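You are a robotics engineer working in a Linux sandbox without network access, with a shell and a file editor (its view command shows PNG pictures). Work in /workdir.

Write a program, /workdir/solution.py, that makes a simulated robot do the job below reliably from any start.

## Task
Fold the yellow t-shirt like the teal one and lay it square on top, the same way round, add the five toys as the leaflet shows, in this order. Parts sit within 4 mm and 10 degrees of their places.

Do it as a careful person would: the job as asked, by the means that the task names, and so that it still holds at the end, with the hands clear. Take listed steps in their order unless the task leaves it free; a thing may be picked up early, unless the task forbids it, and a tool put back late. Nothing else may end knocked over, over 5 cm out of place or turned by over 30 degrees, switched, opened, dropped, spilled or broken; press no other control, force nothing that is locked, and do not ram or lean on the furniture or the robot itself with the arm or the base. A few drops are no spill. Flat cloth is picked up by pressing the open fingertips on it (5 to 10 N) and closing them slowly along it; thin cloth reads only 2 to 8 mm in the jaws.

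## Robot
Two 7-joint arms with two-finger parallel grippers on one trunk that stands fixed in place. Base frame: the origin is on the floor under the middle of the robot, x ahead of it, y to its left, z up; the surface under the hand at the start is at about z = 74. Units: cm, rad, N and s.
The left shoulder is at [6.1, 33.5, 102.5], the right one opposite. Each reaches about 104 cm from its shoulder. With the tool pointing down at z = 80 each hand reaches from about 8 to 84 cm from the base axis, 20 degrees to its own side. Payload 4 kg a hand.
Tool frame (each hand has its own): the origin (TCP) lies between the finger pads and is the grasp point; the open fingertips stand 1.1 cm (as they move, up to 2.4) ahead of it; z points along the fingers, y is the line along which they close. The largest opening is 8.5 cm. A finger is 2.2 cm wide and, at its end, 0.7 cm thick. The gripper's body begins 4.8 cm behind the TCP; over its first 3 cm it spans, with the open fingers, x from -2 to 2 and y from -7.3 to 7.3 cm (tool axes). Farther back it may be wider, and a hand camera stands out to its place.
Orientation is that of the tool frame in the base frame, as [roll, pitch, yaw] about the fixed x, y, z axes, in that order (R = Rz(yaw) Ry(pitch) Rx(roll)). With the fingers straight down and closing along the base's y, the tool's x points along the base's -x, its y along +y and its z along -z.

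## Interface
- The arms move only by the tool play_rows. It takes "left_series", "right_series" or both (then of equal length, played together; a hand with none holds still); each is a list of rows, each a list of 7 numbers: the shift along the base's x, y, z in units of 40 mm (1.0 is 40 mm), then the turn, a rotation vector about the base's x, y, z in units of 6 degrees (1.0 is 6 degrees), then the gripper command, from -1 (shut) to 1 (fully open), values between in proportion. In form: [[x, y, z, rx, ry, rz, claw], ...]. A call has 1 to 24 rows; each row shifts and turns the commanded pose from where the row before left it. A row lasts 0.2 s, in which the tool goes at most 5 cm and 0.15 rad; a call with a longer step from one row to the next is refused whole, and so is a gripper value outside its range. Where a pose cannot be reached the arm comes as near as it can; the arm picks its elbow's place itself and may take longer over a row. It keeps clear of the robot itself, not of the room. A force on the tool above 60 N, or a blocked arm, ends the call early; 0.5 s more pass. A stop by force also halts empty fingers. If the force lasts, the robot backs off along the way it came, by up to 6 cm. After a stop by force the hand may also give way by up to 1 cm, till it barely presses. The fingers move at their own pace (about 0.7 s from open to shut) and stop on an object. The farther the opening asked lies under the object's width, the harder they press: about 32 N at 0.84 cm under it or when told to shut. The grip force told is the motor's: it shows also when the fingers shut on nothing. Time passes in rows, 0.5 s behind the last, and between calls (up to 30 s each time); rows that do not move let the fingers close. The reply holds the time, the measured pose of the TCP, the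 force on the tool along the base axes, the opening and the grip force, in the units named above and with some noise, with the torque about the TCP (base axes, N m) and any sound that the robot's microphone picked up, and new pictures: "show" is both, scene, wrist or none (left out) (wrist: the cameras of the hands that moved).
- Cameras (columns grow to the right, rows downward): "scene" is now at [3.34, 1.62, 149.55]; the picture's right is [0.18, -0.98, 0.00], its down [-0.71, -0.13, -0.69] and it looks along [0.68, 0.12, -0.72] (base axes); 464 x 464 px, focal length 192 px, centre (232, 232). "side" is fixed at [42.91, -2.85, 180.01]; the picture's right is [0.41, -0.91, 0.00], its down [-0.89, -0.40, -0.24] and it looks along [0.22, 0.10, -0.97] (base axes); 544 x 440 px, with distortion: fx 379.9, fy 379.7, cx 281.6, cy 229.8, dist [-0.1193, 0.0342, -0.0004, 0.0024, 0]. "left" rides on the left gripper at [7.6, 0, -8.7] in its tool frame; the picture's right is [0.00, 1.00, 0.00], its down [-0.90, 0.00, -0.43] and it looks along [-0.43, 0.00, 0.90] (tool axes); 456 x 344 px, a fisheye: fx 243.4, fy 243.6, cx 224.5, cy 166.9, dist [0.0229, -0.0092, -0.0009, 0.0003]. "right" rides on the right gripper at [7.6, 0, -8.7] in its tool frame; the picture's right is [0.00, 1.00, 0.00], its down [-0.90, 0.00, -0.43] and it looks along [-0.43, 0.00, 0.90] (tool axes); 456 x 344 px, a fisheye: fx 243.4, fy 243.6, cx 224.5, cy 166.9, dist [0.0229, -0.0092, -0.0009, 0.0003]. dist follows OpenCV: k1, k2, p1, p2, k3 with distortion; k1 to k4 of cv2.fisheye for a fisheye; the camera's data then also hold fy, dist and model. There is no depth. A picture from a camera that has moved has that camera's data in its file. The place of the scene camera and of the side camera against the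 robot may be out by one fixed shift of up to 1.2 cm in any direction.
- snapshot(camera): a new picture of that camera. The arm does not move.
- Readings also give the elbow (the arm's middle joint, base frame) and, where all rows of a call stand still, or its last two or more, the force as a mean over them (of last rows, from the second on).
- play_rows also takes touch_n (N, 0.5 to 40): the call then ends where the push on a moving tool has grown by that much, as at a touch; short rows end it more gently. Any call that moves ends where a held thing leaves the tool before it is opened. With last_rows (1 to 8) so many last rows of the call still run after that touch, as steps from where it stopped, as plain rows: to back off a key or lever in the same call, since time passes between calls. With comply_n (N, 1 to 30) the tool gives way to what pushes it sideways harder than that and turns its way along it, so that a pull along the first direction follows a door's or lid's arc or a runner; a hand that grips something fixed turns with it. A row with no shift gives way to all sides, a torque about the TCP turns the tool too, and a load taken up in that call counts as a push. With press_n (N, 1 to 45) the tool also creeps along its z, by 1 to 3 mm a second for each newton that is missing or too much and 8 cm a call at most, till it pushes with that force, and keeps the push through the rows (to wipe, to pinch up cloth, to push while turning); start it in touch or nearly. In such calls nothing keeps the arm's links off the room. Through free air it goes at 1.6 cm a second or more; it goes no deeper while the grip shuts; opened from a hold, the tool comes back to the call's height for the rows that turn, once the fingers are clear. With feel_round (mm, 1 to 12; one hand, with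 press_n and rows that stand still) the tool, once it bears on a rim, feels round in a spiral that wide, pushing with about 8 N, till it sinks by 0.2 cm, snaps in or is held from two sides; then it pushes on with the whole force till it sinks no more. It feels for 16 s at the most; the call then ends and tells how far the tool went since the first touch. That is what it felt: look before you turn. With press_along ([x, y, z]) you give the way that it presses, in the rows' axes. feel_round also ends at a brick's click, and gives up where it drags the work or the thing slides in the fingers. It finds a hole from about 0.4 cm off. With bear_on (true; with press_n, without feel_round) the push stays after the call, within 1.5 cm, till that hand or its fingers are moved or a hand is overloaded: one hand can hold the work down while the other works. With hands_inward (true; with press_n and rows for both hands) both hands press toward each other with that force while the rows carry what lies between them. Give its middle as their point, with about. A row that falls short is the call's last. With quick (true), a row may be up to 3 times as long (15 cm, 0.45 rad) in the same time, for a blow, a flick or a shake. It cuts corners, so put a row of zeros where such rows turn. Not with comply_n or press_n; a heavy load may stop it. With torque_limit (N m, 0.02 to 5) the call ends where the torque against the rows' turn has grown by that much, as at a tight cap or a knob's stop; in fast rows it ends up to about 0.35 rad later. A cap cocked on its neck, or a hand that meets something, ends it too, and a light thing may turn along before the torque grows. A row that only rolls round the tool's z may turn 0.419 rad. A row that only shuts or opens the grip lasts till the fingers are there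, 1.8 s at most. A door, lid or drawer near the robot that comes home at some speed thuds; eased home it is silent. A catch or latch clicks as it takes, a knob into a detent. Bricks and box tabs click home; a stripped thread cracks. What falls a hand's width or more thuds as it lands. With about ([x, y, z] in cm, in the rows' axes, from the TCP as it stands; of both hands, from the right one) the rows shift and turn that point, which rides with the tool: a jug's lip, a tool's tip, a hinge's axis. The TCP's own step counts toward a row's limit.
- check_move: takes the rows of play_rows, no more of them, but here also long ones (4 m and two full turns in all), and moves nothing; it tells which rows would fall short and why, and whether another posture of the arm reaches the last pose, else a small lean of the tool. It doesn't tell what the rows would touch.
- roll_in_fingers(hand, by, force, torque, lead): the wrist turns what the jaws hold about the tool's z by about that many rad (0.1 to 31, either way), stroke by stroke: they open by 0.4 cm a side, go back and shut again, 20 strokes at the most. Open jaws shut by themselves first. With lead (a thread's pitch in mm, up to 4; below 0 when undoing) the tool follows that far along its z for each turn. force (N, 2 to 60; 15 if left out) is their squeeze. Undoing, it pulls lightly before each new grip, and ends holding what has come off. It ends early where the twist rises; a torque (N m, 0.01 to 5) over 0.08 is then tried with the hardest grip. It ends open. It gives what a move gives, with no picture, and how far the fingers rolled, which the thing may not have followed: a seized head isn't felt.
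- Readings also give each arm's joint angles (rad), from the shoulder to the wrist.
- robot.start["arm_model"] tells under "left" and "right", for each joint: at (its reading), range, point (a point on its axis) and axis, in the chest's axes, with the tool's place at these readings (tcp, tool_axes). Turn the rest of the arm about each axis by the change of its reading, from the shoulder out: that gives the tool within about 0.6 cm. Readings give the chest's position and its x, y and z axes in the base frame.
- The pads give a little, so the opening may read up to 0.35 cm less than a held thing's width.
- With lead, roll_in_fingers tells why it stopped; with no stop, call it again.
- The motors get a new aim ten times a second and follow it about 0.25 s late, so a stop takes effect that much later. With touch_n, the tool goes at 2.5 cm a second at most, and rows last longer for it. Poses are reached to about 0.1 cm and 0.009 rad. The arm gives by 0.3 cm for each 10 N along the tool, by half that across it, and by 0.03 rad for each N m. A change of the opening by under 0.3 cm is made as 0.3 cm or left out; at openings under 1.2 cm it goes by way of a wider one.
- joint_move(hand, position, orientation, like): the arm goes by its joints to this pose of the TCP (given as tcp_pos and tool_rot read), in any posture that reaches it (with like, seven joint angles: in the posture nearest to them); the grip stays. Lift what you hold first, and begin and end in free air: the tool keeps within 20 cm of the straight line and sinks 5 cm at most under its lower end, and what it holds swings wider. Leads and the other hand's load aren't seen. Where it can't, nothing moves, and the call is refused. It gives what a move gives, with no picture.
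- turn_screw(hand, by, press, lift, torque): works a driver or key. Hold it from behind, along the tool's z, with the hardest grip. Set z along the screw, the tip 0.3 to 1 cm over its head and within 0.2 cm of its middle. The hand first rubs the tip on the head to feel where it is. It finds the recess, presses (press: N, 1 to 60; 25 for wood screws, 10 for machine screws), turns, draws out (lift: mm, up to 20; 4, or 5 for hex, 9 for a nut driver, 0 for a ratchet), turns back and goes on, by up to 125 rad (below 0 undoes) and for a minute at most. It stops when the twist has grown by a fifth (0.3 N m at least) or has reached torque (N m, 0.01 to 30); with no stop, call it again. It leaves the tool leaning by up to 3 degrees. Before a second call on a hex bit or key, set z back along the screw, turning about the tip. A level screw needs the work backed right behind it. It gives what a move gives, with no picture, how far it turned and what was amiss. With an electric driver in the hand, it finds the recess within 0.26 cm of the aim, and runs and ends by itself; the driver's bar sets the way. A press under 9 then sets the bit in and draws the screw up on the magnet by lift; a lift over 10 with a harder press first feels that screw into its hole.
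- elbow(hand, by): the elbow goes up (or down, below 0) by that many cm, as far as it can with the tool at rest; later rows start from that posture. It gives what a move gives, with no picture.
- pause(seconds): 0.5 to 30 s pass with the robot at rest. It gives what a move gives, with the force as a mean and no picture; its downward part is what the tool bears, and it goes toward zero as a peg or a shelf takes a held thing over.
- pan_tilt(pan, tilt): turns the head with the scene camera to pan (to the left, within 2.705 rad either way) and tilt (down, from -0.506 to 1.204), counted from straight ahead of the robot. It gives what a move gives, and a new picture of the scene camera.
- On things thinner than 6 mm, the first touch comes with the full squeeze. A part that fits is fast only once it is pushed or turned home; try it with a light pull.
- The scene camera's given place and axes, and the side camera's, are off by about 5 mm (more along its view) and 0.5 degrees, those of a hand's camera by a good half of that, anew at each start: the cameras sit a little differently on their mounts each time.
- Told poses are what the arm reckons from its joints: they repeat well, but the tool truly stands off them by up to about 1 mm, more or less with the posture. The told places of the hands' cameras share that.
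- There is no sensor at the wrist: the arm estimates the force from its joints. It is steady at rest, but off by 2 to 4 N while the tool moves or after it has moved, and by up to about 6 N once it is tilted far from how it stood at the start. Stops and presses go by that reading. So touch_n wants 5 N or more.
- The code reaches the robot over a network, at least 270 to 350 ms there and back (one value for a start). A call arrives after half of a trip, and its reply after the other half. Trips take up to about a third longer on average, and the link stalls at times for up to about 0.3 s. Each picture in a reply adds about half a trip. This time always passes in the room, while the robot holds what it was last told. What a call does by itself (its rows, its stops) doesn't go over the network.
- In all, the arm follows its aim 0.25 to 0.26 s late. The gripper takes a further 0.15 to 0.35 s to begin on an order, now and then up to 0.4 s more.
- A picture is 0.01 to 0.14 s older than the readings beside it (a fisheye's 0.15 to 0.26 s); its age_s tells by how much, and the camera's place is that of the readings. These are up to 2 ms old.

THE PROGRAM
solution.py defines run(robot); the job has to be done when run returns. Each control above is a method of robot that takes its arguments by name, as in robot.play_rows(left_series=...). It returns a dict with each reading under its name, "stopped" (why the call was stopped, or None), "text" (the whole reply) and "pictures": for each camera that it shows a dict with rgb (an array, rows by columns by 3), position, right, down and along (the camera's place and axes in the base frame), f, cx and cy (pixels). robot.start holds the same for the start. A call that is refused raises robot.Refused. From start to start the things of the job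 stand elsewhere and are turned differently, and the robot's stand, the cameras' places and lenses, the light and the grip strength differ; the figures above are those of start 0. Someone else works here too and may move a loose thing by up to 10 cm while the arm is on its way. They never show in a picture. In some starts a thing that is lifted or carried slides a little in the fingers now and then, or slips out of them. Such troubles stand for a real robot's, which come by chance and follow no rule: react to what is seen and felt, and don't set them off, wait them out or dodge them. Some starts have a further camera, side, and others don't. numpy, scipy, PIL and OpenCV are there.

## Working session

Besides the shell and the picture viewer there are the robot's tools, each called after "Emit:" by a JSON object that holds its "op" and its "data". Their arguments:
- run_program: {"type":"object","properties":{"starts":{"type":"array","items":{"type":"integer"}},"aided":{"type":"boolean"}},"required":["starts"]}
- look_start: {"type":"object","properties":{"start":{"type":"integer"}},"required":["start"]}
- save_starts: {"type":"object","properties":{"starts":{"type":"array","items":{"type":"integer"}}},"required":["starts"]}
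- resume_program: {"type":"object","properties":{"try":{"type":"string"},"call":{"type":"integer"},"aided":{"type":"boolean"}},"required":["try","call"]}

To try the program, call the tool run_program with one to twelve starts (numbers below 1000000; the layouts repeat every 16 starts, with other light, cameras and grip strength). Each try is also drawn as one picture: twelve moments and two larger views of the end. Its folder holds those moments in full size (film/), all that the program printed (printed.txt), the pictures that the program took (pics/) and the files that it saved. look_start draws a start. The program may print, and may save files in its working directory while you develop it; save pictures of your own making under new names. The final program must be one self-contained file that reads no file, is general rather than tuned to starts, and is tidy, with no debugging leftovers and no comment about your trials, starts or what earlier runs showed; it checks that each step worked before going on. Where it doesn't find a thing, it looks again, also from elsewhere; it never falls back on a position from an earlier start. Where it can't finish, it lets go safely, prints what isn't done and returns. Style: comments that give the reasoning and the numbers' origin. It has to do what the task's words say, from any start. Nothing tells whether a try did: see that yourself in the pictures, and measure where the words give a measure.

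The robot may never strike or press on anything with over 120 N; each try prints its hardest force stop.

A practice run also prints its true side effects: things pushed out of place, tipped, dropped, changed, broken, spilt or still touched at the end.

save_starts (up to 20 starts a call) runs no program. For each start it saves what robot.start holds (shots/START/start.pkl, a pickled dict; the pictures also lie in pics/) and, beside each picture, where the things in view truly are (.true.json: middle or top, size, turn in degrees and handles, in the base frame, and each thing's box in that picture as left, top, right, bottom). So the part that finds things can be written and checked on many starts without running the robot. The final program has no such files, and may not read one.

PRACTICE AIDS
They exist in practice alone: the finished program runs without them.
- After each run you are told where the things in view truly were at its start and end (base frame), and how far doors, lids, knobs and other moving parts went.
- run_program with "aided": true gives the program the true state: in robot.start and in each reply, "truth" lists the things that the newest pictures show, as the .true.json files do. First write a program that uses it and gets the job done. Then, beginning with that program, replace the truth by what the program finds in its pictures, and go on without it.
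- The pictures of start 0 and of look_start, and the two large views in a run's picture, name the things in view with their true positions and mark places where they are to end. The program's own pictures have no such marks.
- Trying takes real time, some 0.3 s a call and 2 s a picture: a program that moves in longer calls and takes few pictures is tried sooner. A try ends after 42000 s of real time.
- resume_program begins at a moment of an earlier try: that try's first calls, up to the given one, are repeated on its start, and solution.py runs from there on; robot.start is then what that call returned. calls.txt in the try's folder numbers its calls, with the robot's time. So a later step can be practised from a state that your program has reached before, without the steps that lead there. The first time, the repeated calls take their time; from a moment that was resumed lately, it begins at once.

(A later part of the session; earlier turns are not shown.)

```bash
cd /workdir && cat dev/src/a_base.py
```

```text
"""Fold the yellow t-shirt onto the teal one in the gift tray, then seat the five toys in the tray's block.

Lengths are cm and angles degrees, in the base frame. Sizes of things were measured on the things themselves;
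where they lie is always taken from pictures.
"""
from collections import namedtuple

import cv2
import numpy as np
from scipy import ndimage, optimize
from scipy.spatial.transform import Rotation

TABLE = 74.0
UP = np.array([0.0, 0.0, 1.0])
HANDS = ('left', 'right')


class Failed(Exception):
    """A step did not work and cannot be made good."""


# ---------------------------------------------------------------- geometry

def turned(axis, degrees):
    return Rotation.from_euler(axis, degrees, degrees=True).as_matrix()


def tool(heading, lean):
    """Fingers down, hand camera on the side of the heading, fingertips leaning towards the heading."""
    return turned('z', heading) @ turned('y', -lean) @ np.diag([1.0, -1.0, -1.0])


def unit(vector):
    return vector / (np.linalg.norm(vector, axis=-1, keepdims=True) + 1e-9)


class Frame:
    """Axes on the table top: u along the yaw, v to the left of it, h up."""

    def __init__(self, origin, yaw=0.0):
        self.origin = np.array([origin[0], origin[1], TABLE])
        self.yaw = float(yaw)
        self.axes = turned('z', yaw)

    def __call__(self, u, v, h=0.0):
        return self.origin + np.stack(np.broadcast_arrays(u, v, h), axis=-1) @ self.axes.T

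    def local(self, point):
        return (np.asarray(point) - self.origin) @ self.axes

    def gap_to(self, other):
        """How far the worse of two points 20 cm apart lies from its twin in the other frame."""
        return max(np.linalg.norm(self(u, 0) - other(u, 0)) for u in (-10, 10))


# ---------------------------------------------------------------- cameras

class Picture:
    """A picture with the model of the camera that took it."""

    def __init__(self, data):
        self.rgb = np.float32(data['rgb']) / 255
        self.hsv = cv2.cvtColor(cv2.GaussianBlur(self.rgb, (0, 0), 0.7), cv2.COLOR_RGB2HSV)
        self.position = np.array(data['position'], float)
        self.axes = np.array([data['right'], data['down'], data['along']], float).T
        self.focal = np.array([data['f'], data.get('fy', data['f'])])
        self.centre = np.array([data['cx'], data['cy']]) - 0.5      # array indices count from a pixel's middle
        self.fisheye = data['dist'] if data.get('model') == 'fisheye' else None

    def bent(self, angle):
        """Distance from the picture's centre, in focal lengths, of a ray at this angle to the optical axis."""
        if self.fisheye is None:
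            return np.tan(np.minimum(angle, 1.5))
        return angle * (1 + sum(k * np.minimum(angle, 1.4) ** (2 * i + 2) for i, k in enumerate(self.fisheye)))

    def project(self, points):
        seen = (np.asarray(points) - self.position) @ self.axes
        across = np.linalg.norm(seen[..., :2], axis=-1, keepdims=True) + 1e-9
        return self.centre + self.focal * seen[..., :2] / across * self.bent(np.arctan2(across, seen[..., 2:]))

    def meet(self, pixel, z):
        """Where the ray of a pixel meets the level z."""
        offset = (np.asarray(pixel, float) - self.centre) / self.focal
        angles = np.linspace(0, 1.4, 200)
        angle = np.interp(np.linalg.norm(offset), self.bent(angles), angles)
        ray = self.axes @ np.append(unit(offset) * np.sin(angle), np.cos(angle))
        return self.position + ray * (z - self.position[2]) / min(ray[2], -0.05)

    def colour(self, name):
        """Per pixel, from 0 to 1: how surely it has this colour."""
        hue, spread, least, most, darkest = COLOURS[name]
        h, s, v = cv2.split(self.hsv)
        off = np.abs((h - hue + 180) % 360 - 180)
        ramps = ((spread - off) / 6, (s - least) / 0.1, (most - s) / 0.1, (v - darkest) / 0.08)
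        return np.clip(np.min(ramps, axis=0) + 0.5, 0, 1)


# Hue, its spread, least and most saturation, least brightness. Light changes brightness a lot but hue by under
# 10 degrees, so the bounds lie midway between neighbouring colours.
COLOURS = {
    'yellow': (52, 14, 0.30, 2.0, 0.15),
    'orange': (26, 12, 0.55, 2.0, 0.15),
    'red': (358, 12, 0.58, 2.0, 0.20),
    'pink': (326, 21, 0.30, 2.0, 0.08),
    'purple': (264, 22, 0.30, 2.0, 0.12),
    'blue': (212, 16, 0.68, 2.0, 0.15),
    'table': (214, 22, 0.27, 0.68, 0.10),
    'teal': (180, 17, 0.30, 2.0, 0.15),
    'green': (122, 38, 0.22, 2.0, 0.20),
    'white': (0, 360, -1.0, 0.20, 0.48),
}


def sample(image, pixels):
    """The image between its pixels; 0 outside it."""
    pixels = np.float32(pixels)
    flat = pixels.reshape(-1, pixels.shape[-2], 2)
    values = cv2.remap(image, flat[..., 0], flat[..., 1], cv2.INTER_LINEAR)
    return values.reshape(pixels.shape[:-1] + image.shape[2:])


class Plan:
    """A view from straight above of a level piece of a frame: rows run along u, columns along v."""

    def __init__(self, frame, u_range, v_range, h, cell):
        self.frame, self.cell = frame, cell
        self.u, self.v = np.arange(*u_range, cell), np.arange(*v_range, cell)
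        self.points = frame(self.u[:, None], self.v[None, :], h)

    def of(self, picture, image):
        return sample(image, picture.project(self.points))

    def evidence(self, pictures, pro, contra):
        """From +1 (shows a colour of pro) to -1 (one of contra); 0 where hidden by something else or out of view."""
        total = sum(self.of(p, sum(map(p.colour, pro)) - sum(map(p.colour, contra))) for p in pictures)
        return np.clip(total, -1, 1)

    def fit(self, evidence, outline, yaws):
        """The frame in which an outline covers the most evidence, and the mean evidence under it (1 at best)."""
        size = int(np.linalg.norm(outline, axis=1).max() / self.cell) + 2

        def stencil(yaw):
            corners = outline @ turned('z', yaw)[:2, :2].T / self.cell + size
            mask = np.zeros((2 * size + 1, 2 * size + 1), np.float32)
            return cv2.fillPoly(mask, [np.int32(corners[:, ::-1] * 16)], 1.0, shift=4)

        def best_place(yaw):
            score = cv2.filter2D(evidence, -1, stencil(yaw), borderType=cv2.BORDER_CONSTANT)
            return score.max(), *np.unravel_index(score.argmax(), score.shape), yaw

        inside = np.argwhere(stencil(0) > 0) - size
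        smooth = cv2.GaussianBlur(evidence, (0, 0), 1.0)

        def mean_under(pose, image=smooth):
            cells = inside @ turned('z', pose[2])[:2, :2].T + pose[:2]
            return ndimage.map_coordinates(image, cells.T, order=1).mean()

        start = np.array(max(map(best_place, yaws))[1:], float)
        simplex = np.vstack([start, start + np.eye(3)])
        row, column, yaw = pose = optimize.minimize(lambda pose: -mean_under(pose), start, method='Nelder-Mead',
                                                    options={'initial_simplex': simplex, 'xatol': 0.05}).x
        origin = self.frame(self.u[0] + row * self.cell, self.v[0] + column * self.cell)
        return Frame(origin, self.frame.yaw + yaw), mean_under(pose, evidence)


def mirrored(left_half):
    """A closed outline from the (u, v) corners of its left half."""
    half = np.array(left_half, float)
    return np.vstack([half, half[::-1] * [1, -1]])


def largest_patch(mask):
    labels, count = ndimage.label(mask)
    if count == 0:
        return mask
    return ndimage.binary_fill_holes(labels == 1 + np.bincount(labels.ravel())[1:].argmax())


# ---------------------------------------------------------------- arms

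Goal = namedtuple('Goal', 'at turn gap', defaults=(None, None, None))      # place, orientation, opening; None keeps it

OPEN = 8.5
SHOULDERS = {'left': np.array([6.1, 33.5, 102.5]), 'right': np.array([6.1, -33.5, 102.5])}
WRIST = np.array([0, 0, -31.0])         # in the tool frame, from the arm model
WRIST_REACH = 71.0                      # the stretched arm spans 73.5
WRIST_NEAREST = 26.5                    # the elbow's end stop keeps the wrist 24 from the shoulder
POSTURE = {'left': [0.1, 0.5, 0.0, 1.5, 0.0, 0.8, -0.1], 'right': [-0.3, 0.5, -0.7, 1.8, 0.1, 0.5, 0.2]}   # elbows up
CAMERA = np.array([7.6, 0, -8.7])
CAMERA_AXIS = unit(np.array([-0.43, 0, 0.90]))
TCP = np.zeros(3)
FINGERTIP = np.array([-1.1, 0, 2.4])    # the corner of the shut fingers that a leaning tool holds cloth with


def wrist_distance(hand, at, turn, point=FINGERTIP):
    return np.linalg.norm(at + turn @ (WRIST - point) - SHOULDERS[hand])


def least_lean(hand, at, heading, lean, point=FINGERTIP):
    """Leaning brings the wrist nearer to the shoulder: the least lean, from this one on, that reaches the place."""
    for lean in range(int(lean), 80):
        if wrist_distance(hand, at, tool(heading, lean), point) < WRIST_REACH:
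            break
    return lean


class Arms:
    """Moves in straight legs. A leg is a dict of a Goal per hand, which places self.point of that tool."""

    def __init__(self, robot):
        self.robot, self.now = robot, robot.start
        self.point = FINGERTIP
        self.gap = {hand: self.opening(hand) for hand in HANDS}

    def turn(self, hand):
        return Rotation.from_euler('xyz', self.now[hand + '_tool_rot']).as_matrix()

    def at(self, hand):
        return np.array(self.now[hand + '_tcp_pos']) + self.turn(hand) @ self.point

    def opening(self, hand):
        return self.now[hand + '_opening']

    def rows(self, legs, step, swing):
        """The rows of play_rows for each hand that moves, and where each hand ends."""
        hands = [hand for hand in HANDS if any(hand in leg for leg in legs)]
        here = {hand: Goal(self.at(hand), self.turn(hand), self.gap[hand]) for hand in hands}
        rows = {hand: [] for hand in hands}
        for leg in legs:
            there = {hand: Goal(*(old if new is None else new for old, new in zip(here[hand], leg.get(hand, Goal()))))
                     for hand in hands}
            spin = {hand: Rotation.from_matrix(there[hand].turn @ here[hand].turn.T).as_rotvec() for hand in hands}
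            count = int(np.ceil(max(leg.get('rows', 1),
                                    *(np.linalg.norm(there[hand].at - here[hand].at) / step for hand in hands),
                                    *(np.linalg.norm(spin[hand]) / swing for hand in hands))))
            for hand in hands:
                a, b, parts = here[hand], there[hand], np.linspace(0, 1, count + 1)
                tcp = [a.at + (b.at - a.at) * f - Rotation.from_rotvec(spin[hand] * f).apply(a.turn @ self.point)
                       for f in parts]
                for shift, f in zip(np.diff(tcp, axis=0), parts[1:]):
                    claw = np.clip((a.gap + (b.gap - a.gap) * f) / 4.26 - 1, -1, 1)
                    rows[hand].append([*map(float, shift / 4), *map(float, np.degrees(spin[hand]) / count / 6), float(claw)])
            here = there
        return rows, here

    def can(self, *legs):
        rows, _ = self.rows(legs, step=15, swing=0.6)
        return 'every row is in reach' in self.robot.check_move(**{h + '_series': r for h, r in rows.items()})['text']

    def attempt(self, *legs, step=3.5, **options):
        """Plays the legs, step cm a row at most. True if no call was stopped and the hands arrived."""
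        rows, ends = self.rows(legs, step, swing=0.13)
        for first in range(0, max(map(len, rows.values())), 24):
            series = {hand + '_series': rows[hand][first:first + 24] for hand in rows}
            self.now = self.robot.play_rows(**series, show='none', **options)
            joints(self.now, series)  # DEV
            self.gap.update({hand: (series[hand + '_series'][-1][6] + 1) * 4.26 for hand in rows})
            if self.now['stopped']:
                log('  stopped', self.now['stopped'])  # DEV
                return False
        # A press leaves the commanded pose up to 1 cm under the true one, hence the wide margin.
        return all(np.linalg.norm(self.at(hand) - ends[hand].at) < 1.6
                   and Rotation.from_matrix(self.turn(hand) @ ends[hand].turn.T).magnitude() < 0.1 for hand in rows)

    def move(self, *legs, **options):
        if not self.attempt(*legs, **options):
            log('  short', [l for l in self.now['text'].split('\n') if 'row' in l], [{h: np.round(g.at, 1) for h, g in l.items() if h != 'rows' and g.at is not None} for l in legs])  # DEV
            raise Failed(f"a move fell short ({self.now['stopped'] or 'out of reach'})")

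    def swing(self, hand, goal):
        """By the joints, which also brings the arm back into its easy posture."""
        self.now = self.robot.joint_move(hand=hand, position=(goal.at - goal.turn @ self.point).tolist(), like=POSTURE[hand],
                                         orientation=Rotation.from_matrix(goal.turn).as_euler('xyz').tolist())

    def viewpoint(self, hand, target, distance, heading=0.0, lean=25):
        """The hand's camera aimed at a target. At a lean of 25 it looks straight down; open fingers hide least."""
        sight = CAMERA + distance * CAMERA_AXIS
        turn = tool(heading, least_lean(hand, target, heading, lean, sight))
        return Goal(target + turn @ (self.point - sight), turn, OPEN)

    def picture(self, camera, tag=''):  # DEV
        reply = self.robot.snapshot(camera=camera)  # DEV
        keep(reply, camera, tag)  # DEV
        return Picture(reply['pictures'][camera])  # DEV
    #FINAL def picture(self, camera):
    #FINAL     return Picture(self.robot.snapshot(camera=camera)['pictures'][camera])
```

```bash
cd /workdir && cat dev/src/b_seecloth.py dev/src/c_fold.py
```

```text
# ---------------------------------------------------------------- seeing the shirts

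# The flat yellow shirt from the middle of its hem: hem corner, armpit, sleeve's two corners, shoulder, neck.
SHIRT = mirrored([(0, 16.65), (26, 16.65), (24.8, 20.3), (34, 26), (40.5, 14), (43.6, 7), (45, 5.5), (43.7, 4), (43.3, 0)])
NECK = 43.3
# The teal shirt from its middle: fold, shoulder, neck. Its top lies 2.5 over the table.
PILE = mirrored([(-10.8, 8.2), (-10, 8.9), (8.6, 9.0), (9.7, 7), (10.8, 5.3), (9.9, 3.8), (9.5, 0)])
PILE_TOP = 2.5
TRAY = mirrored([(-14.6, 15.8), (14.6, 15.8)])
TRAY_HEIGHT = 3.6
WORKSPACE = Frame((0, 0)), (25, 115), (-65, 85)


def find_flat_shirt(pictures, near=None):
    """The frame of the flat shirt (origin: middle of the hem, u to the neck) and how much of it is seen to fit."""
    middle = np.array([NECK / 2, 0])
    if near is None:
        plan = Plan(*WORKSPACE, 0.3, 1.0)
    else:
        plan = Plan(near, (-14, 60), (-40, 40), 0.3, 0.4)
    frame, fit = plan.fit(plan.evidence(pictures, ['yellow'], ['table']), SHIRT - middle, range(-32, 33, 4))
    return Frame(frame(*-middle), frame.yaw), fit


def find_pile(pictures, near=None):
    """The frame of the teal shirt (origin: its middle, u to the neck) and how much of it is seen to fit."""
    if near is None:
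        plan = Plan(*WORKSPACE, PILE_TOP - 0.5, 1.0)
    else:
        plan = Plan(near, (-26, 26), (-24, 24), PILE_TOP - 0.5, 0.25)
    pile, fit = plan.fit(plan.evidence(pictures, ['teal'], ['pink', 'table']), PILE, range(-32, 33, 4))
    if near is not None:
        # The soft outline tells the turn to 2 degrees only; where the tray agrees, its straight walls tell it better.
        plan = Plan(pile, (-22, 22), (-26, 20), TRAY_HEIGHT, 0.25)
        tray, _ = plan.fit(plan.evidence(pictures, ['pink', 'white', 'teal'], ['table']), TRAY, range(-4, 5, 2))
        if abs(tray.yaw - pile.yaw) < 4:
            pile = Frame(pile.origin, tray.yaw)
    return pile, fit


class Outline:
    """The outline of the yellow shirt, front up and neck along u, as seen at the height h in a piece of a frame."""

    def __init__(self, picture, frame, u_range, v_range, h):
        plan = Plan(frame, u_range, v_range, h, 0.2)
        mask = largest_patch(plan.of(picture, picture.colour('yellow')) > 0.5)
        self.area = mask.sum() * plan.cell ** 2
        if self.area < 200:         # half of the finished packet
            raise Failed('the yellow shirt is not where it was laid')
        self.front_up = (mask & (plan.of(picture, picture.colour('green')) > 0.5)).sum() * plan.cell ** 2 > 5
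        rows, columns = mask.any(axis=1), mask.any(axis=0)
        self.u, self.v = plan.u[rows], plan.v[columns]
        self.right = plan.v[mask.argmax(axis=1)][rows]
        self.left = plan.v[::-1][mask[:, ::-1].argmax(axis=1)][rows]
        self.near = plan.u[mask.argmax(axis=0)][columns]
        self.far = plan.u[::-1][mask[::-1].argmax(axis=0)][columns]
        self.neck = self.find_neck()

    def find_neck(self):
        """The middle of the neck: where the far edge has the shape of the collar with its two points."""
        across = np.linspace(-6.6, 6.6, 67)
        collar = np.interp(np.abs(across), SHIRT[8::-1, 1][:5], SHIRT[8::-1, 0][:5]) - NECK

        def match(v):
            rest = np.interp(v + across, self.v, self.far, left=-50, right=-50) - collar
            slope, level = np.polyfit(across, rest, 1)
            return np.std(rest - slope * across) + 0.5 * abs(slope) + 0.05 * (self.far.max() - level), level, v

        return np.array(min(map(match, self.v))[1:])

    def side(self, edge, u_from, u_to):
        """A straight line v(u) through a stretch of the left or right edge."""
        part = (self.u > u_from) & (self.u < u_to)
        if part.sum() < 10:
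            raise Failed('the yellow shirt is crumpled')
        return np.poly1d(np.polyfit(self.u[part], edge[part], 1))


def cloth_points(picture):
    """Points of the table, one per square cm, that lie at least 2 cm inside the yellow shirt."""
    plan = Plan(*WORKSPACE, 0.5, 1.0)
    return plan.points[ndimage.binary_erosion(largest_patch(plan.of(picture, picture.colour('yellow')) > 0.5), iterations=2)]


def has_moved(points, pictures):
    """Does bare table show where the shirt was?"""
    bare = sum(sample(p.colour('table'), p.project(points)) for p in pictures) > 0.5
    log('  bare', int(bare.sum()), 'of', len(points))  # DEV
    return bare.sum() > 15


# ---------------------------------------------------------------- folding

# The shirt lies on its front but must end front up. Three lifts with both hands do that:
#   flip:  take it by its right side and lay it over to the left; it comes to lie front up on its own left flap;
#   tuck:  take it on the other fold line, let that flap hang and lay the shirt down on it;
#   drape: take the strip by its middle, so that it hangs folded, and lay it on the pile.

FOLD_LINE = 9.3         # from the shirt's middle; the fold comes out 0.6 inside the pinch, for a strip 17.5 wide
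TRIES = 4
V = dict(heading=15, lean=48, gap=4.0, inset=4.5, lean3=40, gap3=5.5, press=10, pat=0, sweep=3, x=46.5, rel=1.5, roll=0, wide=0, steep=1)  # DEV


def pinch(arms, places, gap, thickness, seen):
    """Pinches the cloth at a Goal per hand. False, with open hands above it, if it had moved or too little was caught."""
    def above(h):
        return {hand: Goal(goal.at + h * UP, goal.turn, gap) for hand, goal in places.items()}

    # One hand after the other: where the right arm has to pass under the left one, the left must be there first.
    for hand in HANDS:
        arms.move({hand: above(10)[hand]})
    arms.move(above(4))
    if has_moved(seen, [arms.picture(hand, 'hover') for hand in HANDS]):
        arms.move(above(10))
        return False
    arms.move(above(0.5), step=2)
    pressing = {'press_n': V['press'], 'press_along': [0, 0, -1]}
    arms.attempt({'left': Goal(), 'right': Goal(), 'rows': 3}, **pressing)
    # Rows that only change the grip wait for the fingers; a trace of a shift keeps them to their 0.2 s.
    low = {hand: arms.at(hand) for hand in HANDS}
    arms.attempt({**{hand: Goal(low[hand] - 0.06 * UP, None, 0) for hand in HANDS}, 'rows': 8},
                 {**{hand: Goal(low[hand] - 0.04 * UP) for hand in HANDS}, 'rows': 2}, **pressing)
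    info(arms, 'shut')  # DEV
    if min(map(arms.opening, HANDS)) >= thickness:
        arms.move({hand: Goal(arms.at(hand) + 2.5 * UP) for hand in HANDS}, step=0.7)
        return True
    arms.attempt({**{hand: Goal(low[hand] + 0.3 * UP, None, gap) for hand in HANDS}, 'rows': 4})
    arms.move(above(10), step=2)
    return False


def let_go(arms, way, gap=3.0):
    """Opens a little and draws the fingers off along the cloth, which spreads the pinched ridge again."""
    ends = {hand: arms.at(hand) for hand in HANDS}
    info(arms, 'laid')  # DEV
    arms.move({**{hand: Goal(gap=gap) for hand in HANDS}, 'rows': 2},
              {**{hand: Goal(ends[hand] + way) for hand in HANDS}, 'rows': 3},
              {hand: Goal(ends[hand] + way + 7 * UP) for hand in HANDS})


def survey(arms, bench, middle, tag):
    """A picture from the left hand, 42 cm over a point of the bench, with the right hand out of its view."""
    arms.move({'right': Goal(bench(2, -16, 20), tool(70, 50))})
    arms.move({'left': arms.viewpoint('left', bench(*middle), 42)})
    picture = arms.picture('left', tag)
    truth('yellow t-shirt', tag)  # DEV
    return picture


def flip(arms, shirt, bench):
    for _ in range(TRIES):
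        picture = survey(arms, bench, bench.local(shirt(21, 0))[:2], 'flat')
        shirt, fit = find_flat_shirt([picture], shirt)
        log('flat', shirt.origin, shirt.yaw, fit)  # DEV
        if fit < 0.6:
            continue
        # Sleeve and hem corner, each far enough inside for both open fingertips to land on cloth.
        sleeve, hem = shirt(33, -22.3), shirt(2.6, -15.3)
        places = {'left': Goal(sleeve, tool(shirt.yaw, least_lean('left', sleeve, shirt.yaw, 20))),
                  'right': Goal(hem, tool(shirt.yaw + 90, 50))}
        if pinch(arms, places, 4.0, 0.12, cloth_points(picture)):
            break
    else:
        raise Failed('the flat shirt could not be picked up')

    def both(v, h, sleeve_v, sleeve_h, lean, right):
        sleeve = bench(33, sleeve_v, sleeve_h)
        return {'left': Goal(sleeve, tool(bench.yaw, least_lean('left', sleeve, bench.yaw, lean))),
                'right': Goal(bench(2.6, v, h), tool(bench.yaw + right, 55))}

    arms.move({'left': Goal(sleeve + [0, -3, 10]), 'right': Goal(hem + [0, -2, 6])}, both(-9.8, 22, -9.8, 29, 40, 80), step=2.5)
    info(arms, 'apex')  # DEV
    arms.picture('scene', 'apex'); truth('yellow t-shirt', 'apex')  # DEV
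    end = both(19.6, 1.5, 26.6 - (V['rel'] - 1.5) * 0.15, V['rel'], 20, 75)
    if V['roll']: end['left'] = end['left']._replace(turn=turned('x', -V['roll']) @ tool(0, least_lean('left', end['left'].at + [0, 20, -8], 0, 25)))  # DEV
    arms.move(both(0.6, 20, 0.6, 27, 40, 80), both(16.6, 5, 17.6, 11, 30, 75), end, step=2.5)
    let_go(arms, bench.axes @ [0, 2.5, 0.5])


def tuck_legs(line, length, heading):
    """The way of both hands from the pinch to the lay. line: origin at the collar hand's end, u along the fold."""
    legs = []
    w = V['wide']  # DEV
    COLLAR = [(-1.5, 9), (-6, 18), (-17.6 - w, 19), (-20 - w, 15), (-12, 10.5), (-5, 5.5), (0, 1.5)]
    HEM = [(-2.5, 6), (-9, 13), (-22.5 - w, 15.5), (-22 - w, 13), (-12.5, 9), (-6, 4.5), (0, 1.5)]
    if V['steep'] == 2: COLLAR[:2] = (0.5, 9), (-3, 19.5); HEM[:2] = (-1.5, 7), (-7, 14.5)  # DEV
    for (v, h), (hem_v, hem_h) in zip(COLLAR, HEM):
        collar = line(0, v, h)
        span = np.sqrt(length ** 2 - (v - hem_v) ** 2 - (h - hem_h) ** 2)
        legs.append({'left': Goal(collar, tool(line.yaw, least_lean('left', collar, line.yaw, 20))),
                     'right': Goal(line(-span, hem_v, hem_h), tool(line.yaw + heading, V['lean']))})
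    return legs


def tuck(arms, bench):
    for _ in range(TRIES):
        picture = survey(arms, bench, (19, 10), 'flip')
        shape = Outline(picture, bench, (-10, 52), (-10, 42), 0.7)
        neck_u, neck_v = shape.neck
        fold = neck_v + FOLD_LINE
        hem_u = np.interp(fold, shape.v, shape.near)
        log('flipped', shape.front_up, shape.neck, hem_u, shape.side(shape.right, 3, 36)([2, 38]))  # DEV
        if not shape.front_up or not 38 < neck_u - hem_u < 47:
            raise Failed('the shirt did not come to lie front up')
        collar, hem = bench(neck_u - 2.3, fold), bench(hem_u + 2.5, fold)
        line = Frame(bench(neck_u - 2.3, fold - 2.5), bench.yaw)
        for heading in range(V['heading'], 76, 10):
            places = {'left': Goal(collar, tool(bench.yaw, least_lean('left', collar, bench.yaw, 20))),
                      'right': Goal(hem, tool(bench.yaw + heading, V['lean']))}
            legs = tuck_legs(line, neck_u - hem_u - 4.8, heading)
            if arms.can({hand: goal._replace(at=goal.at + 10 * UP) for hand, goal in places.items()}, places, *legs[1:4], legs[-1]):
                break
        log('heading', heading)  # DEV
        if pinch(arms, places, V['gap'], 0.12, cloth_points(picture)):
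            break
    else:
        raise Failed('the half-folded shirt could not be picked up')
    arms.move(*legs[:3], step=2.5)
    info(arms, 'apex2')  # DEV
    arms.picture('scene', 'apex2'); truth('yellow t-shirt', 'apex2')  # DEV
    arms.move(*legs[3:], step=2)
    let_go(arms, bench.axes @ [0, V['sweep'], 0.5])


def look_at_pile(arms, pile):
    for shift in ((0, 0), (-4, 4), (4, -4)):
        arms.swing('right', arms.viewpoint('right', pile(*shift, PILE_TOP), 34, heading=20, lean=28))
        arms.move({'right': Goal(gap=OPEN), 'rows': 2})
        found, fit = find_pile([arms.picture('right', 'pile')], pile)
        log('pile', found.origin, found.yaw, fit); truth('folded teal t-shirt')  # DEV
        if fit > 0.55:
            return found
    raise Failed('the teal shirt is not to be seen')


def drape(arms, bench, pile):
    for _ in range(TRIES):
        picture = survey(arms, bench, (19, 7), 'tuck')
        shape = Outline(picture, bench, (-10, 52), (-12, 36), 0.9)
        neck_u, neck_v = shape.neck
        left, right = (shape.side(edge, neck_u - 33, neck_u - 5) for edge in (shape.left, shape.right))
        middle = (left + right) / 2
        strip = Frame(bench(neck_u - 21.3, middle(neck_u - 21.3)), bench.yaw + np.degrees(np.arctan(middle[1])))
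        half = (left - right)(neck_u - 21.3) / 2 - V['inset']
        log('strip', shape.front_up, shape.neck, 'off', neck_v - middle(neck_u), 'yaw', strip.yaw, 'width', np.interp(neck_u - np.array([39, 33, 27, 22, 16, 10, 4]), shape.u, shape.left - shape.right))  # DEV
        pile = look_at_pile(arms, pile)
        grips = {'left': (strip(0, half), strip.yaw - 90), 'right': (strip(0, -half), strip.yaw + 90)}
        places = {hand: Goal(at, tool(heading, least_lean(hand, at, heading, V['lean3']))) for hand, (at, heading) in grips.items()}
        if pinch(arms, places, V['gap3'], 0.5, cloth_points(picture)):
            break
    else:
        raise Failed('the folded strip could not be picked up by all its layers')

    def both(frame, u, h, pitch):
        turn = frame.axes @ turned('y', -pitch)
        return {'left': Goal(frame(u, half, h), turn @ tool(-90, V['lean3'])), 'right': Goal(frame(u, -half, h), turn @ tool(90, V['lean3']))}

    arms.move(both(strip, 0, 28, 45), step=2.5)
    info(arms, 'hang')  # DEV
    arms.move(both(pile, 12, 28, 45), step=2.5)
    arms.picture('scene', 'over')  # DEV
    # Pitched fingers lay the fold down level, but near the robot the elbow cannot bend enough for that.
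    for pitch in range(40, -20, -5):
        if all(wrist_distance(hand, goal.at, goal.turn) > WRIST_NEAREST for hand, goal in both(pile, -13, 7, pitch).items()):
            break
    legs = both(pile, 11, 24, 45), both(pile, -2.8, 9, pitch), both(pile, -9.1, 4.6, pitch)
    log('pitch', pitch)  # DEV
    arms.move(*legs, step=2)
    let_go(arms, pile.axes @ [-3.5, 0, 2.4], gap=3.5)
    return pile


def locate(arms):
    """Where the shirt and the pile roughly are; brings both arms into the postures that they work in."""
    pictures = [Picture(arms.robot.start['pictures'][camera]) for camera in ('scene', *HANDS)]
    # Both wrists start near the end of their last joint's range, turned the other way round.
    arms.swing('left', Goal(np.array([60, 32, 103.0]), tool(0, 25)))
    arms.swing('right', Goal(np.array([48, -12, 102.0]), tool(20, 30)))
    for left, right in (((70, 38), (58, -8)), ((55, 50), (55, -28)), ((80, 25), (62, 5)), (None, None)):
        (shirt, shirt_fit), (pile, pile_fit) = find_flat_shirt(pictures), find_pile(pictures)
        log('locate', shirt.origin, shirt.yaw, shirt_fit, pile.origin, pile.yaw, pile_fit)  # DEV
        if shirt_fit > 0.7 and pile_fit > 0.45:
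            return shirt, pile
        if left is None:
            raise Failed('the two shirts are not to be seen')
        arms.move({hand: arms.viewpoint(hand, np.array([*at, TABLE]), 45) for hand, at in zip(HANDS, (left, right))})
        pictures = [arms.picture(camera, 'search') for camera in ('scene', *HANDS)]


def fold(arms):
    shirt, pile = locate(arms)
    pile = look_at_pile(arms, pile)
    bench = Frame((max(pile.origin[0] - 17, V['x']), pile.origin[1] + 22.5))
    log('bench', bench.origin)  # DEV
    flip(arms, shirt, bench)
    tuck(arms, bench)
    return drape(arms, bench, pile)
```

```bash
cd /workdir && cat dev/src/z_dev.py dev/x_fold.py dev/x_var.py dev/x_dry.py dev/build.py dev/mock.py
```

```text
import pickle, time  # DEV
_T0 = time.time(); _N = [0]; TRUTH = {}  # DEV
def log(*a):  # DEV
    with open('log.txt', 'a') as f: print(*[np.round(x, 2) if isinstance(x, (float, np.ndarray, np.floating)) else x for x in a], file=f)  # DEV
def keep(reply, camera, tag):  # DEV
    _N[0] += 1; TRUTH.update({t['name']: t for t in reply.get('truth') or []})  # DEV
    pickle.dump({'pic': reply['pictures'][camera], 'truth': reply.get('truth'), 'reply': {k: v for k, v in reply.items() if k != 'pictures'}}, open(f's{_N[0]:03d}_{tag}_{camera}.pkl', 'wb'))  # DEV
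def info(arms, tag):  # DEV
    L = arms.now; log(tag, f"t={L['t']} real={time.time() - _T0:.0f}", *[x for h in HANDS for x in (h[0], np.round(arms.at(h), 1), L[h + '_opening'], L[h + '_grip_force'])])  # DEV
def truth(name, tag=''):  # DEV
    if name in TRUTH: log('   TRUTH', tag, name, {k: v for k, v in TRUTH[name].items() if k not in ('name', 'box', 'corners', 'size')})  # DEV
def joints(L, series):  # DEV
    with open('joints.txt', 'a') as f: print(L['t'], len(list(series.values())[0]), *[x for h in HANDS if h + '_series' in series for x in (h[0], np.round(L[h + '_tcp_pos'], 1).tolist(), np.round(L[h + '_joint angles'], 2).tolist(), np.round(L[h + '_elbow']).tolist(), L[h + '_ft_force'])], L['stopped'] or '', file=f)  # DEV
IDS = {(77.9, 41.2): 0, (68.3, 42.2): 1, (70.1, 43.5): 2, (67.3, 39.9): 3, (65.6, 42.5): 4, (72.8, 36.1): 5, (72.9, 40.0): 6, (67.6, 33.2): 7, (66.7, 29.1): 8, (73.8, 36.0): 9, (65.6, 34.9): 10, (75.4, 28.4): 11, (56.4, 43.8): 12, (59.9, 46.6): 13, (58.8, 33.3): 14, (64.4, 29.7): 15}
def layout(robot):
    TRUTH.update({t['name']: t for t in robot.start['truth']})
    c = np.array(TRUTH['yellow t-shirt']['centre'][:2]); return IDS[min(IDS, key=lambda k: np.linalg.norm(c - k))]
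def endviews(arms, pile, tag):
    park = Goal(pile(-5, 36, 25), tool(-45, 30), OPEN)
    arms.move({'left': park, 'right': arms.viewpoint('right', pile(0, 0, 5), 30, lean=28)}); arms.picture('right', tag); truth('yellow t-shirt', tag)
    g = arms.viewpoint('right', pile(0, 0, 5), 30, lean=28)
    arms.move({'right': g._replace(at=g.at + [-6, 0, 0]), 'left': arms.viewpoint('left', pile(0, 5, 4), 30, heading=-75, lean=78)}); arms.picture('right', tag + 'B'); arms.picture('left', tag + 'C')
    arms.move({'left': park})
def run(robot):
    arms = Arms(robot); k = layout(robot); V.update(VARIANTS.get(k, {})); log(k, V)
    try:
        pile = fold(arms)
        endviews(arms, pile, 'end')
        if V['pat']:
            for u, v in ((-8.5, -6), (-8.5, 0), (-8.5, 6), (5, 6.5), (5, -6.5)):
                R = tool(0, 10)
                arms.move({'right': Goal(pile(u, v, 10), R, 0.0)}, {'right': Goal(pile(u, v, 5))})
                arms.attempt({'right': Goal(), 'rows': 4}, press_n=20, press_along=[0, 0, -1]); info(arms, 'pat')
                arms.move({'right': Goal(pile(u, v, 10))})
            endviews(arms, pile, 'patted')
    except Failed as e:
        print('FAILED', e); info(arms, 'failed'); arms.picture('scene', 'failed')
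VARIANTS = {0: dict(heading=15), 1: dict(heading=30, pat=1), 2: dict(heading=45), 4: dict(heading=15, hem=1), 5: dict(heading=30, hem=2),
            7: dict(heading=15, hem=2, inset=2.0), 8: dict(heading=30, gap=5.0, inset=3.2), 9: dict(heading=30, hem=1, press=7), 11: dict(heading=5, lean=45, pat=1),
            12: dict(heading=15, gap=5.0), 13: dict(heading=15, sweep=1.5), 14: dict(heading=45, hem=1, gap3=4.5)}
class Outline:
    def __init__(s, picture, frame, u, v, h):
        s.front_up = True; s.neck = np.array([40.8, 7.2]); s.v = np.array([-5., 30]); s.u = np.array([-5., 50]); s.near = np.array([-.3, -.3]); s.left = np.array([16., 16]); s.right = np.array([-1.5, -1.5])
    def side(s, e, a, b): return np.poly1d([1e-6, e[0]])
_n = [0]
def pinch(arms, places, gap, thickness, seen):
    above = lambda h: {hand: Goal(goal.at + h * UP, goal.turn, gap) for hand, goal in places.items()}
    for hand in HANDS: arms.move({hand: above(10)[hand]})
    arms.move(above(1.3)); _n[0] += 1
    if _n[0] == 2:
        log('ROWS', arms.now['t'])
        if V.get('old'):
            for i in range(3): arms.move({h: Goal(arms.at(h) + [0, -2, 1.4]) for h in HANDS})
        else:
            for i in range(2): arms.move({h: Goal(arms.at(h) + [0, 0, 1.2]) for h in HANDS})
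    return True
def run(robot):
    arms = Arms(robot); k = layout(robot); V.update({1: dict(old=1, x=42, heading=30, lean=50), 4: dict(old=1, x=42, heading=25, lean=50), 0: dict(roll=40, rel=5), 13: dict(roll=40, rel=5, inset=5.5, lean3=45), 11: dict(inset=5.5, lean3=45)}.get(k, {})); log(k, V)
    try:
        pile = fold(arms); endviews(arms, pile, 'end')
    except Failed as e:
        print('FAILED', e); info(arms, 'failed'); arms.picture('scene', 'failed')
import sys, glob, re
# build.py final|dev out [extra files]
mode, out = sys.argv[1], sys.argv[2]
text = ''.join(open(f).read() for f in sorted(glob.glob('/workdir/dev/src/*.py')) + sys.argv[3:])
lines = []
for l in text.split('\n'):
    if mode == 'final':
        if l.endswith('# DEV'): continue
        l = l.replace('#FINAL ', '')
        l = re.sub(r"(\.picture\([^,()]+), f?'[^']*'\)", r'\1)', l)
    elif '#FINAL' in l: continue
    lines.append(l)
open(out, 'w').write('\n'.join(lines))
import sys,pickle,glob,os,numpy as np,inspect
from scipy.spatial.transform import Rotation as R
sys.path.insert(0,'/workdir'); os.makedirs('/tmp/mock',exist_ok=True); os.chdir('/tmp/mock'); os.system('rm -f log.txt')
import solution
class M:
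    class Refused(Exception): pass
    def __init__(s):
        s.start=pickle.load(open('/workdir/shots/9/start.pkl','rb')); s.st={k:v for k,v in s.start.items() if k!='pictures'}
        s.start['truth']=pickle.load(open('/workdir/runs/006_start9/s01_tray_right.pkl','rb'))['truth']
    def joint_move(s,hand,position,orientation,like=None): s.st[hand+'_tcp_pos']=position; s.st[hand+'_tool_rot']=orientation; return dict(s.st)
    def check_move(s,**k):
        assert all(len(v)<=24 for v in k.values()),[len(v) for v in k.values()]
        return {'text':'every row is in reach'}
    def play_rows(s,show=None,**k):
        for h in ('left','right'):
            for r in k.get(h+'_series',[]):
                r=np.array(r); assert np.linalg.norm(r[:3])*4<=5 and np.radians(np.linalg.norm(r[3:6])*6)<=0.15,r
                s.st[h+'_tcp_pos']=list(s.st[h+'_tcp_pos']+r[:3]*4); s.st[h+'_tool_rot']=list((R.from_rotvec(np.radians(r[3:6]*6))*R.from_euler('xyz',s.st[h+'_tool_rot'])).as_euler('xyz')); s.st[h+'_opening']=max(0.6,(r[6]+1)*4.26)
        s.st['t']+=0.8+0.2*len(k.get('left_series',k.get('right_series')))
        return dict(s.st)
    def snapshot(s,camera):
        tag=inspect.stack()[1].frame.f_locals.get('tag')
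        f={'flip':'005_start9/s03_flip_left','tuck':'005_start9/s07_tuck_left','pile':'006_start9/s01_tray_right','end':'005_start9/s12_end_right'}.get(tag)
        p=pickle.load(open(f'/workdir/runs/{f}.pkl','rb'))['pic'] if f else dict(s.start['pictures'][camera])
        if tag=='hover': p['rgb']=p['rgb']*0
        return {'pictures':{camera:p}}
solution.run(M()); print(open('log.txt').read())
```

Emit:
{"op": "run_program", "data": {"starts": [0,1,4,5,11,12,13,14], "aided": true}}

```text
start 0: the program ran to its end; ended at 134 s after 49 calls; force stops 0; side effects: none; picture: runs/009_start0/film.png
truly, at the start (base frame, cm): yellow t-shirt middle [77.9, 41.2, 74.2], its own corners (two of the hem, then the upper outer ends) [[54.2, 25.4, 74.2], [55.4, 58.7, 74.2], [90.2, 66.0, 74.3], [88.5, 15.6, 74.3]], the middle of its top edge [98.1, 40.5, 74.2], 100% lying open; bubble bottle middle [62.8, -26.8, 78.6], turned 46.0 degrees; kaleidoscope middle [76.6, -32.7, 79.2], turned 96.0 degrees; dough tub middle [51.0, -34.8, 77.3], turned 103.0 degrees; sidewalk chalk middle [72.3, -27.2, 78.5], turned -17.0 degrees; bead tube middle [64.9, -35.9, 77.9], turned -39.0 degrees; folded teal t-shirt middle [64.9, -2.3, 75.4], turned -90.0 degrees; gift tray middle [65.0, -5.5, 75.8], turned -90.0 degrees
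truly, at the end (base frame, cm): yellow t-shirt middle [77.9, 41.2, 74.2], its own corners (two of the hem, then the upper outer ends) [[54.2, 25.4, 74.2], [55.4, 58.7, 74.2], [90.2, 66.0, 74.3], [88.5, 15.6, 74.3]], the middle of its top edge [98.1, 40.5, 74.2], 100% lying open; bubble bottle middle [62.8, -26.8, 78.6], turned 46.0 degrees; kaleidoscope middle [76.6, -32.7, 79.2], turned 96.0 degrees; dough tub middle [51.0, -34.8, 77.3], turned 103.0 degrees; sidewalk chalk middle [72.3, -27.2, 78.5], turned -17.0 degrees; bead tube middle [64.9, -35.9, 77.9], turned -39.0 degrees; folded teal t-shirt middle [64.9, -2.3, 75.4], turned -90.0 degrees; gift tray middle [65.0, -5.5, 75.8], turned -90.0 degrees; gift tray leaflet middle [97.6, -9.5, 87.3], turned -102.0 degrees

start 1: the program ran to its end; ended at 138 s after 49 calls; force stops 0; side effects: none; picture: runs/009_start1/film.png
truly, at the start (base frame, cm): yellow t-shirt middle [68.3, 42.2, 74.2], its own corners (two of the hem, then the upper outer ends) [[48.4, 21.8, 74.2], [42.6, 54.6, 74.2], [75.2, 69.1, 74.3], [84.0, 19.4, 74.3]], the middle of its top edge [88.3, 45.8, 74.2], 100% lying open; bubble bottle middle [49.7, -26.0, 78.6], turned -110.0 degrees; kaleidoscope middle [56.4, -28.3, 79.2], turned 142.0 degrees; dough tub middle [55.9, -39.9, 77.3], turned -31.0 degrees; sidewalk chalk middle [44.0, -27.5, 78.5], turned -125.0 degrees; bead tube middle [39.0, -38.1, 77.9], turned -78.0 degrees; folded teal t-shirt middle [54.9, -2.3, 75.4], turned -90.0 degrees; gift tray middle [55.0, -5.5, 75.8], turned -90.0 degrees
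truly, at the end (base frame, cm): yellow t-shirt middle [68.3, 42.2, 74.2], its own corners (two of the hem, then the upper outer ends) [[48.4, 21.8, 74.2], [42.6, 54.6, 74.2], [75.2, 69.1, 74.3], [84.0, 19.4, 74.3]], the middle of its top edge [88.3, 45.8, 74.2], 100% lying open; bubble bottle middle [49.7, -26.0, 78.6], turned -110.0 degrees; kaleidoscope middle [56.4, -28.3, 79.2], turned 142.0 degrees; dough tub middle [55.9, -39.9, 77.3], turned -31.0 degrees; sidewalk chalk middle [44.0, -27.5, 78.5], turned -125.0 degrees; bead tube middle [39.0, -38.1, 77.9], turned -78.0 degrees; folded teal t-shirt middle [54.9, -2.3, 75.4], turned -90.0 degrees; gift tray middle [55.0, -5.5, 75.8], turned -90.0 degrees

start 4: the program ran to its end; ended at 127 s after 49 calls; force stops 0; side effects: none; picture: runs/009_start4/film.png
truly, at the start (base frame, cm): yellow t-shirt middle [65.6, 42.5, 74.2], its own corners (two of the hem, then the upper outer ends) [[42.8, 25.4, 74.2], [42.1, 58.6, 74.2], [76.5, 68.0, 74.3], [77.7, 17.6, 74.3]], the middle of its top edge [85.9, 43.0, 74.2], 100% lying open; bubble bottle middle [55.7, -39.6, 78.6], turned -25.0 degrees; kaleidoscope middle [64.1, -25.6, 79.2], turned 54.0 degrees; dough tub middle [46.0, -35.2, 77.3], turned 38.0 degrees; sidewalk chalk middle [70.8, -31.2, 78.5], turned 23.0 degrees; bead tube middle [55.1, -27.9, 77.9], turned 155.0 degrees; folded teal t-shirt middle [54.9, -2.3, 75.4], turned -90.0 degrees; gift tray middle [55.0, -5.5, 75.8], turned -90.0 degrees
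truly, at the end (base frame, cm): yellow t-shirt middle [65.6, 42.5, 74.2], its own corners (two of the hem, then the upper outer ends) [[42.8, 25.4, 74.2], [42.1, 58.6, 74.2], [76.5, 68.0, 74.3], [77.7, 17.6, 74.3]], the middle of its top edge [85.9, 43.0, 74.2], 100% lying open; bubble bottle middle [55.7, -39.6, 78.6], turned -25.0 degrees; kaleidoscope middle [64.1, -25.6, 79.2], turned 54.0 degrees; dough tub middle [46.0, -35.2, 77.3], turned 38.0 degrees; sidewalk chalk middle [70.8, -31.2, 78.5], turned 23.0 degrees; bead tube middle [55.1, -27.9, 77.9], turned 155.0 degrees; folded teal t-shirt middle [54.9, -2.3, 75.4], turned -90.0 degrees; gift tray middle [55.0, -5.5, 75.8], turned -90.0 degrees

start 5: the program ran to its end; ended at 130 s after 48 calls; force stops 0; side effects: none; picture: runs/009_start5/film.png
truly, at the start (base frame, cm): yellow t-shirt middle [72.8, 36.1, 74.2], its own corners (two of the hem, then the upper outer ends) [[50.2, 18.8, 74.2], [49.1, 52.0, 74.2], [83.5, 61.7, 74.3], [85.1, 11.3, 74.3]], the middle of its top edge [93.1, 36.8, 74.2], 100% lying open; bubble bottle middle [75.5, -45.8, 78.6], turned 70.0 degrees; kaleidoscope middle [46.2, -46.8, 79.2], turned 7.0 degrees; dough tub middle [58.5, -46.2, 77.3], turned 87.0 degrees; sidewalk chalk middle [54.5, -39.2, 78.5], turned -77.0 degrees; bead tube middle [73.0, -38.0, 77.9], turned 54.0 degrees; folded teal t-shirt middle [59.9, -12.3, 75.4], turned -90.0 degrees; gift tray middle [60.0, -15.5, 75.8], turned -90.0 degrees
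truly, at the end (base frame, cm): yellow t-shirt middle [72.8, 36.1, 74.2], its own corners (two of the hem, then the upper outer ends) [[50.2, 18.8, 74.2], [49.1, 52.0, 74.2], [83.5, 61.7, 74.3], [85.1, 11.3, 74.3]], the middle of its top edge [93.1, 36.8, 74.2], 100% lying open; bubble bottle middle [75.5, -45.8, 78.6], turned 70.0 degrees; kaleidoscope middle [46.2, -46.8, 79.2], turned 7.0 degrees; dough tub middle [58.5, -46.2, 77.3], turned 87.0 degrees; sidewalk chalk middle [54.5, -39.2, 78.5], turned -77.0 degrees; bead tube middle [73.0, -38.0, 77.9], turned 54.0 degrees; folded teal t-shirt middle [59.9, -12.3, 75.4], turned -90.0 degrees; gift tray middle [60.0, -15.5, 75.8], turned -90.0 degrees; gift tray leaflet middle [90.3, -21.0, 87.3], turned -92.0 degrees

start 11: the program ran to its end; ended at 122 s after 48 calls; force stops 0; side effects: none; picture: runs/009_start11/film.png
truly, at the start (base frame, cm): yellow t-shirt middle [75.4, 28.4, 74.2], its own corners (two of the hem, then the upper outer ends) [[51.4, 13.0, 74.2], [53.1, 46.2, 74.2], [88.2, 53.0, 74.3], [85.6, 2.6, 74.3]], the middle of its top edge [95.7, 27.3, 74.2], 100% lying open; bubble bottle middle [51.1, -45.7, 78.6], turned -57.0 degrees; kaleidoscope middle [71.0, -46.6, 79.2], turned 56.0 degrees; dough tub middle [60.4, -43.6, 77.3], turned -53.0 degrees; sidewalk chalk middle [50.8, -52.1, 78.5], turned -1.0 degrees; bead tube middle [67.7, -55.6, 77.9], turned 83.0 degrees; folded teal t-shirt middle [64.9, -17.3, 75.4], turned -90.0 degrees; gift tray middle [65.0, -20.5, 75.8], turned -90.0 degrees
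truly, at the end (base frame, cm): yellow t-shirt middle [75.4, 28.4, 74.2], its own corners (two of the hem, then the upper outer ends) [[51.4, 13.0, 74.2], [53.1, 46.2, 74.2], [88.2, 53.0, 74.3], [85.6, 2.6, 74.3]], the middle of its top edge [95.7, 27.3, 74.2], 100% lying open; bubble bottle middle [51.1, -45.7, 78.6], turned -57.0 degrees; kaleidoscope middle [71.0, -46.6, 79.2], turned 56.0 degrees; dough tub middle [60.4, -43.6, 77.3], turned -53.0 degrees; sidewalk chalk middle [50.8, -52.1, 78.5], turned -1.0 degrees; bead tube middle [67.7, -55.6, 77.9], turned 83.0 degrees; folded teal t-shirt middle [64.9, -17.3, 75.4], turned -90.0 degrees; gift tray middle [65.0, -20.5, 75.8], turned -90.0 degrees

start 12: the program ran to its end; ended at 129 s after 49 calls; force stops 0; side effects: none; picture: runs/009_start12/film.png
truly, at the start (base frame, cm): yellow t-shirt middle [56.4, 43.8, 74.2], its own corners (two of the hem, then the upper outer ends) [[32.2, 28.7, 74.2], [34.4, 61.9, 74.2], [69.5, 68.2, 74.3], [66.2, 17.9, 74.3]], the middle of its top edge [76.6, 42.4, 74.2], 100% lying open; bubble bottle middle [36.9, -30.4, 78.6], turned 52.0 degrees; kaleidoscope middle [43.7, -30.7, 79.2], turned -13.0 degrees; dough tub middle [63.3, -26.4, 77.3], turned -156.0 degrees; sidewalk chalk middle [59.1, -33.3, 78.5], turned 97.0 degrees; bead tube middle [53.4, -26.1, 77.9], turned -117.0 degrees; folded teal t-shirt middle [49.9, -2.3, 75.4], turned -90.0 degrees; gift tray middle [50.0, -5.5, 75.8], turned -90.0 degrees
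truly, at the end (base frame, cm): yellow t-shirt middle [56.4, 43.8, 74.2], its own corners (two of the hem, then the upper outer ends) [[32.2, 28.7, 74.2], [34.4, 61.9, 74.2], [69.5, 68.2, 74.3], [66.2, 17.9, 74.3]], the middle of its top edge [76.6, 42.4, 74.2], 100% lying open; bubble bottle middle [36.9, -30.4, 78.6], turned 52.0 degrees; kaleidoscope middle [43.7, -30.7, 79.2], turned -13.0 degrees; dough tub middle [63.3, -26.4, 77.3], turned -156.0 degrees; sidewalk chalk middle [59.1, -33.3, 78.5], turned 97.0 degrees; bead tube middle [53.4, -26.1, 77.9], turned -117.0 degrees; folded teal t-shirt middle [49.9, -2.3, 75.4], turned -90.0 degrees; gift tray middle [50.0, -5.5, 75.8], turned -90.0 degrees

start 13: the program ran to its end; ended at 124 s after 50 calls; force stops 0; side effects: none; picture: runs/009_start13/film.png
truly, at the start (base frame, cm): yellow t-shirt middle [59.9, 46.6, 74.2], its own corners (two of the hem, then the upper outer ends) [[37.0, 29.6, 74.2], [36.5, 62.9, 74.2], [71.0, 72.0, 74.3], [71.7, 21.6, 74.3]], the middle of its top edge [80.2, 46.9, 74.2], 100% lying open; bubble bottle middle [72.1, -35.1, 78.6], turned -16.0 degrees; kaleidoscope middle [52.8, -26.3, 79.2], turned -175.0 degrees; dough tub middle [38.7, -28.2, 77.3], turned -15.0 degrees; sidewalk chalk middle [35.4, -34.0, 78.5], turned 68.0 degrees; bead tube middle [59.8, -30.8, 77.9], turned 9.0 degrees; folded teal t-shirt middle [49.9, 2.7, 75.4], turned -90.0 degrees; gift tray middle [50.0, -0.5, 75.8], turned -90.0 degrees; gift tray leaflet middle [82.0, -7.7, 87.3], turned -108.0 degrees
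truly, at the end (base frame, cm): yellow t-shirt middle [59.9, 46.6, 74.2], its own corners (two of the hem, then the upper outer ends) [[37.0, 29.6, 74.2], [36.5, 62.9, 74.2], [71.0, 72.0, 74.3], [71.7, 21.6, 74.3]], the middle of its top edge [80.2, 46.9, 74.2], 100% lying open; bubble bottle middle [72.1, -35.1, 78.6], turned -16.0 degrees; kaleidoscope middle [52.8, -26.3, 79.2], turned -175.0 degrees; dough tub middle [38.7, -28.2, 77.3], turned -15.0 degrees; sidewalk chalk middle [35.4, -34.0, 78.5], turned 68.0 degrees; bead tube middle [59.8, -30.8, 77.9], turned 9.0 degrees; folded teal t-shirt middle [49.9, 2.7, 75.4], turned -90.0 degrees; gift tray middle [50.0, -0.5, 75.8], turned -90.0 degrees

start 14: the program ran to its end; ended at 122 s after 48 calls; force stops 0; side effects: none; picture: runs/009_start14/film.png
truly, at the start (base frame, cm): yellow t-shirt middle [58.8, 33.3, 74.2], its own corners (two of the hem, then the upper outer ends) [[38.1, 13.7, 74.2], [33.6, 46.6, 74.2], [66.7, 59.9, 74.3], [73.6, 9.9, 74.3]], the middle of its top edge [78.9, 36.1, 74.2], 100% lying open; bubble bottle middle [58.5, -50.2, 78.6], turned -57.0 degrees; kaleidoscope middle [61.1, -36.0, 79.2], turned -2.0 degrees; dough tub middle [41.4, -36.5, 77.3], turned 140.0 degrees; sidewalk chalk middle [34.9, -37.6, 78.5], turned 15.0 degrees; bead tube middle [50.1, -44.8, 77.9], turned 120.0 degrees; folded teal t-shirt middle [49.9, -12.3, 75.4], turned -90.0 degrees; smoke stack middle [69.0, -74.5, 75.5], turned -90.0 degrees; gift tray middle [50.0, -15.5, 75.8], turned -90.0 degrees; engine boiler middle [62.0, -81.8, 76.7], turned -84.0 degrees; gift tray leaflet middle [82.6, -24.2, 87.3], turned -99.0 degrees; engine cab middle [70.0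, -82.5, 76.3], turned -98.0 degrees
truly, at the end (base frame, cm): yellow t-shirt middle [58.8, 33.3, 74.2], its own corners (two of the hem, then the upper outer ends) [[38.1, 13.7, 74.2], [33.6, 46.6, 74.2], [66.7, 59.9, 74.3], [73.6, 9.9, 74.3]], the middle of its top edge [78.9, 36.1, 74.2], 100% lying open; bubble bottle middle [58.5, -50.2, 78.6], turned -57.0 degrees; kaleidoscope middle [61.1, -36.0, 79.2], turned -2.0 degrees; dough tub middle [41.4, -36.5, 77.3], turned 140.0 degrees; sidewalk chalk middle [34.9, -37.6, 78.5], turned 15.0 degrees; bead tube middle [50.1, -44.8, 77.9], turned 120.0 degrees; folded teal t-shirt middle [49.9, -12.3, 75.4], turned -90.0 degrees; gift tray middle [50.0, -15.5, 75.8], turned -90.0 degrees
```

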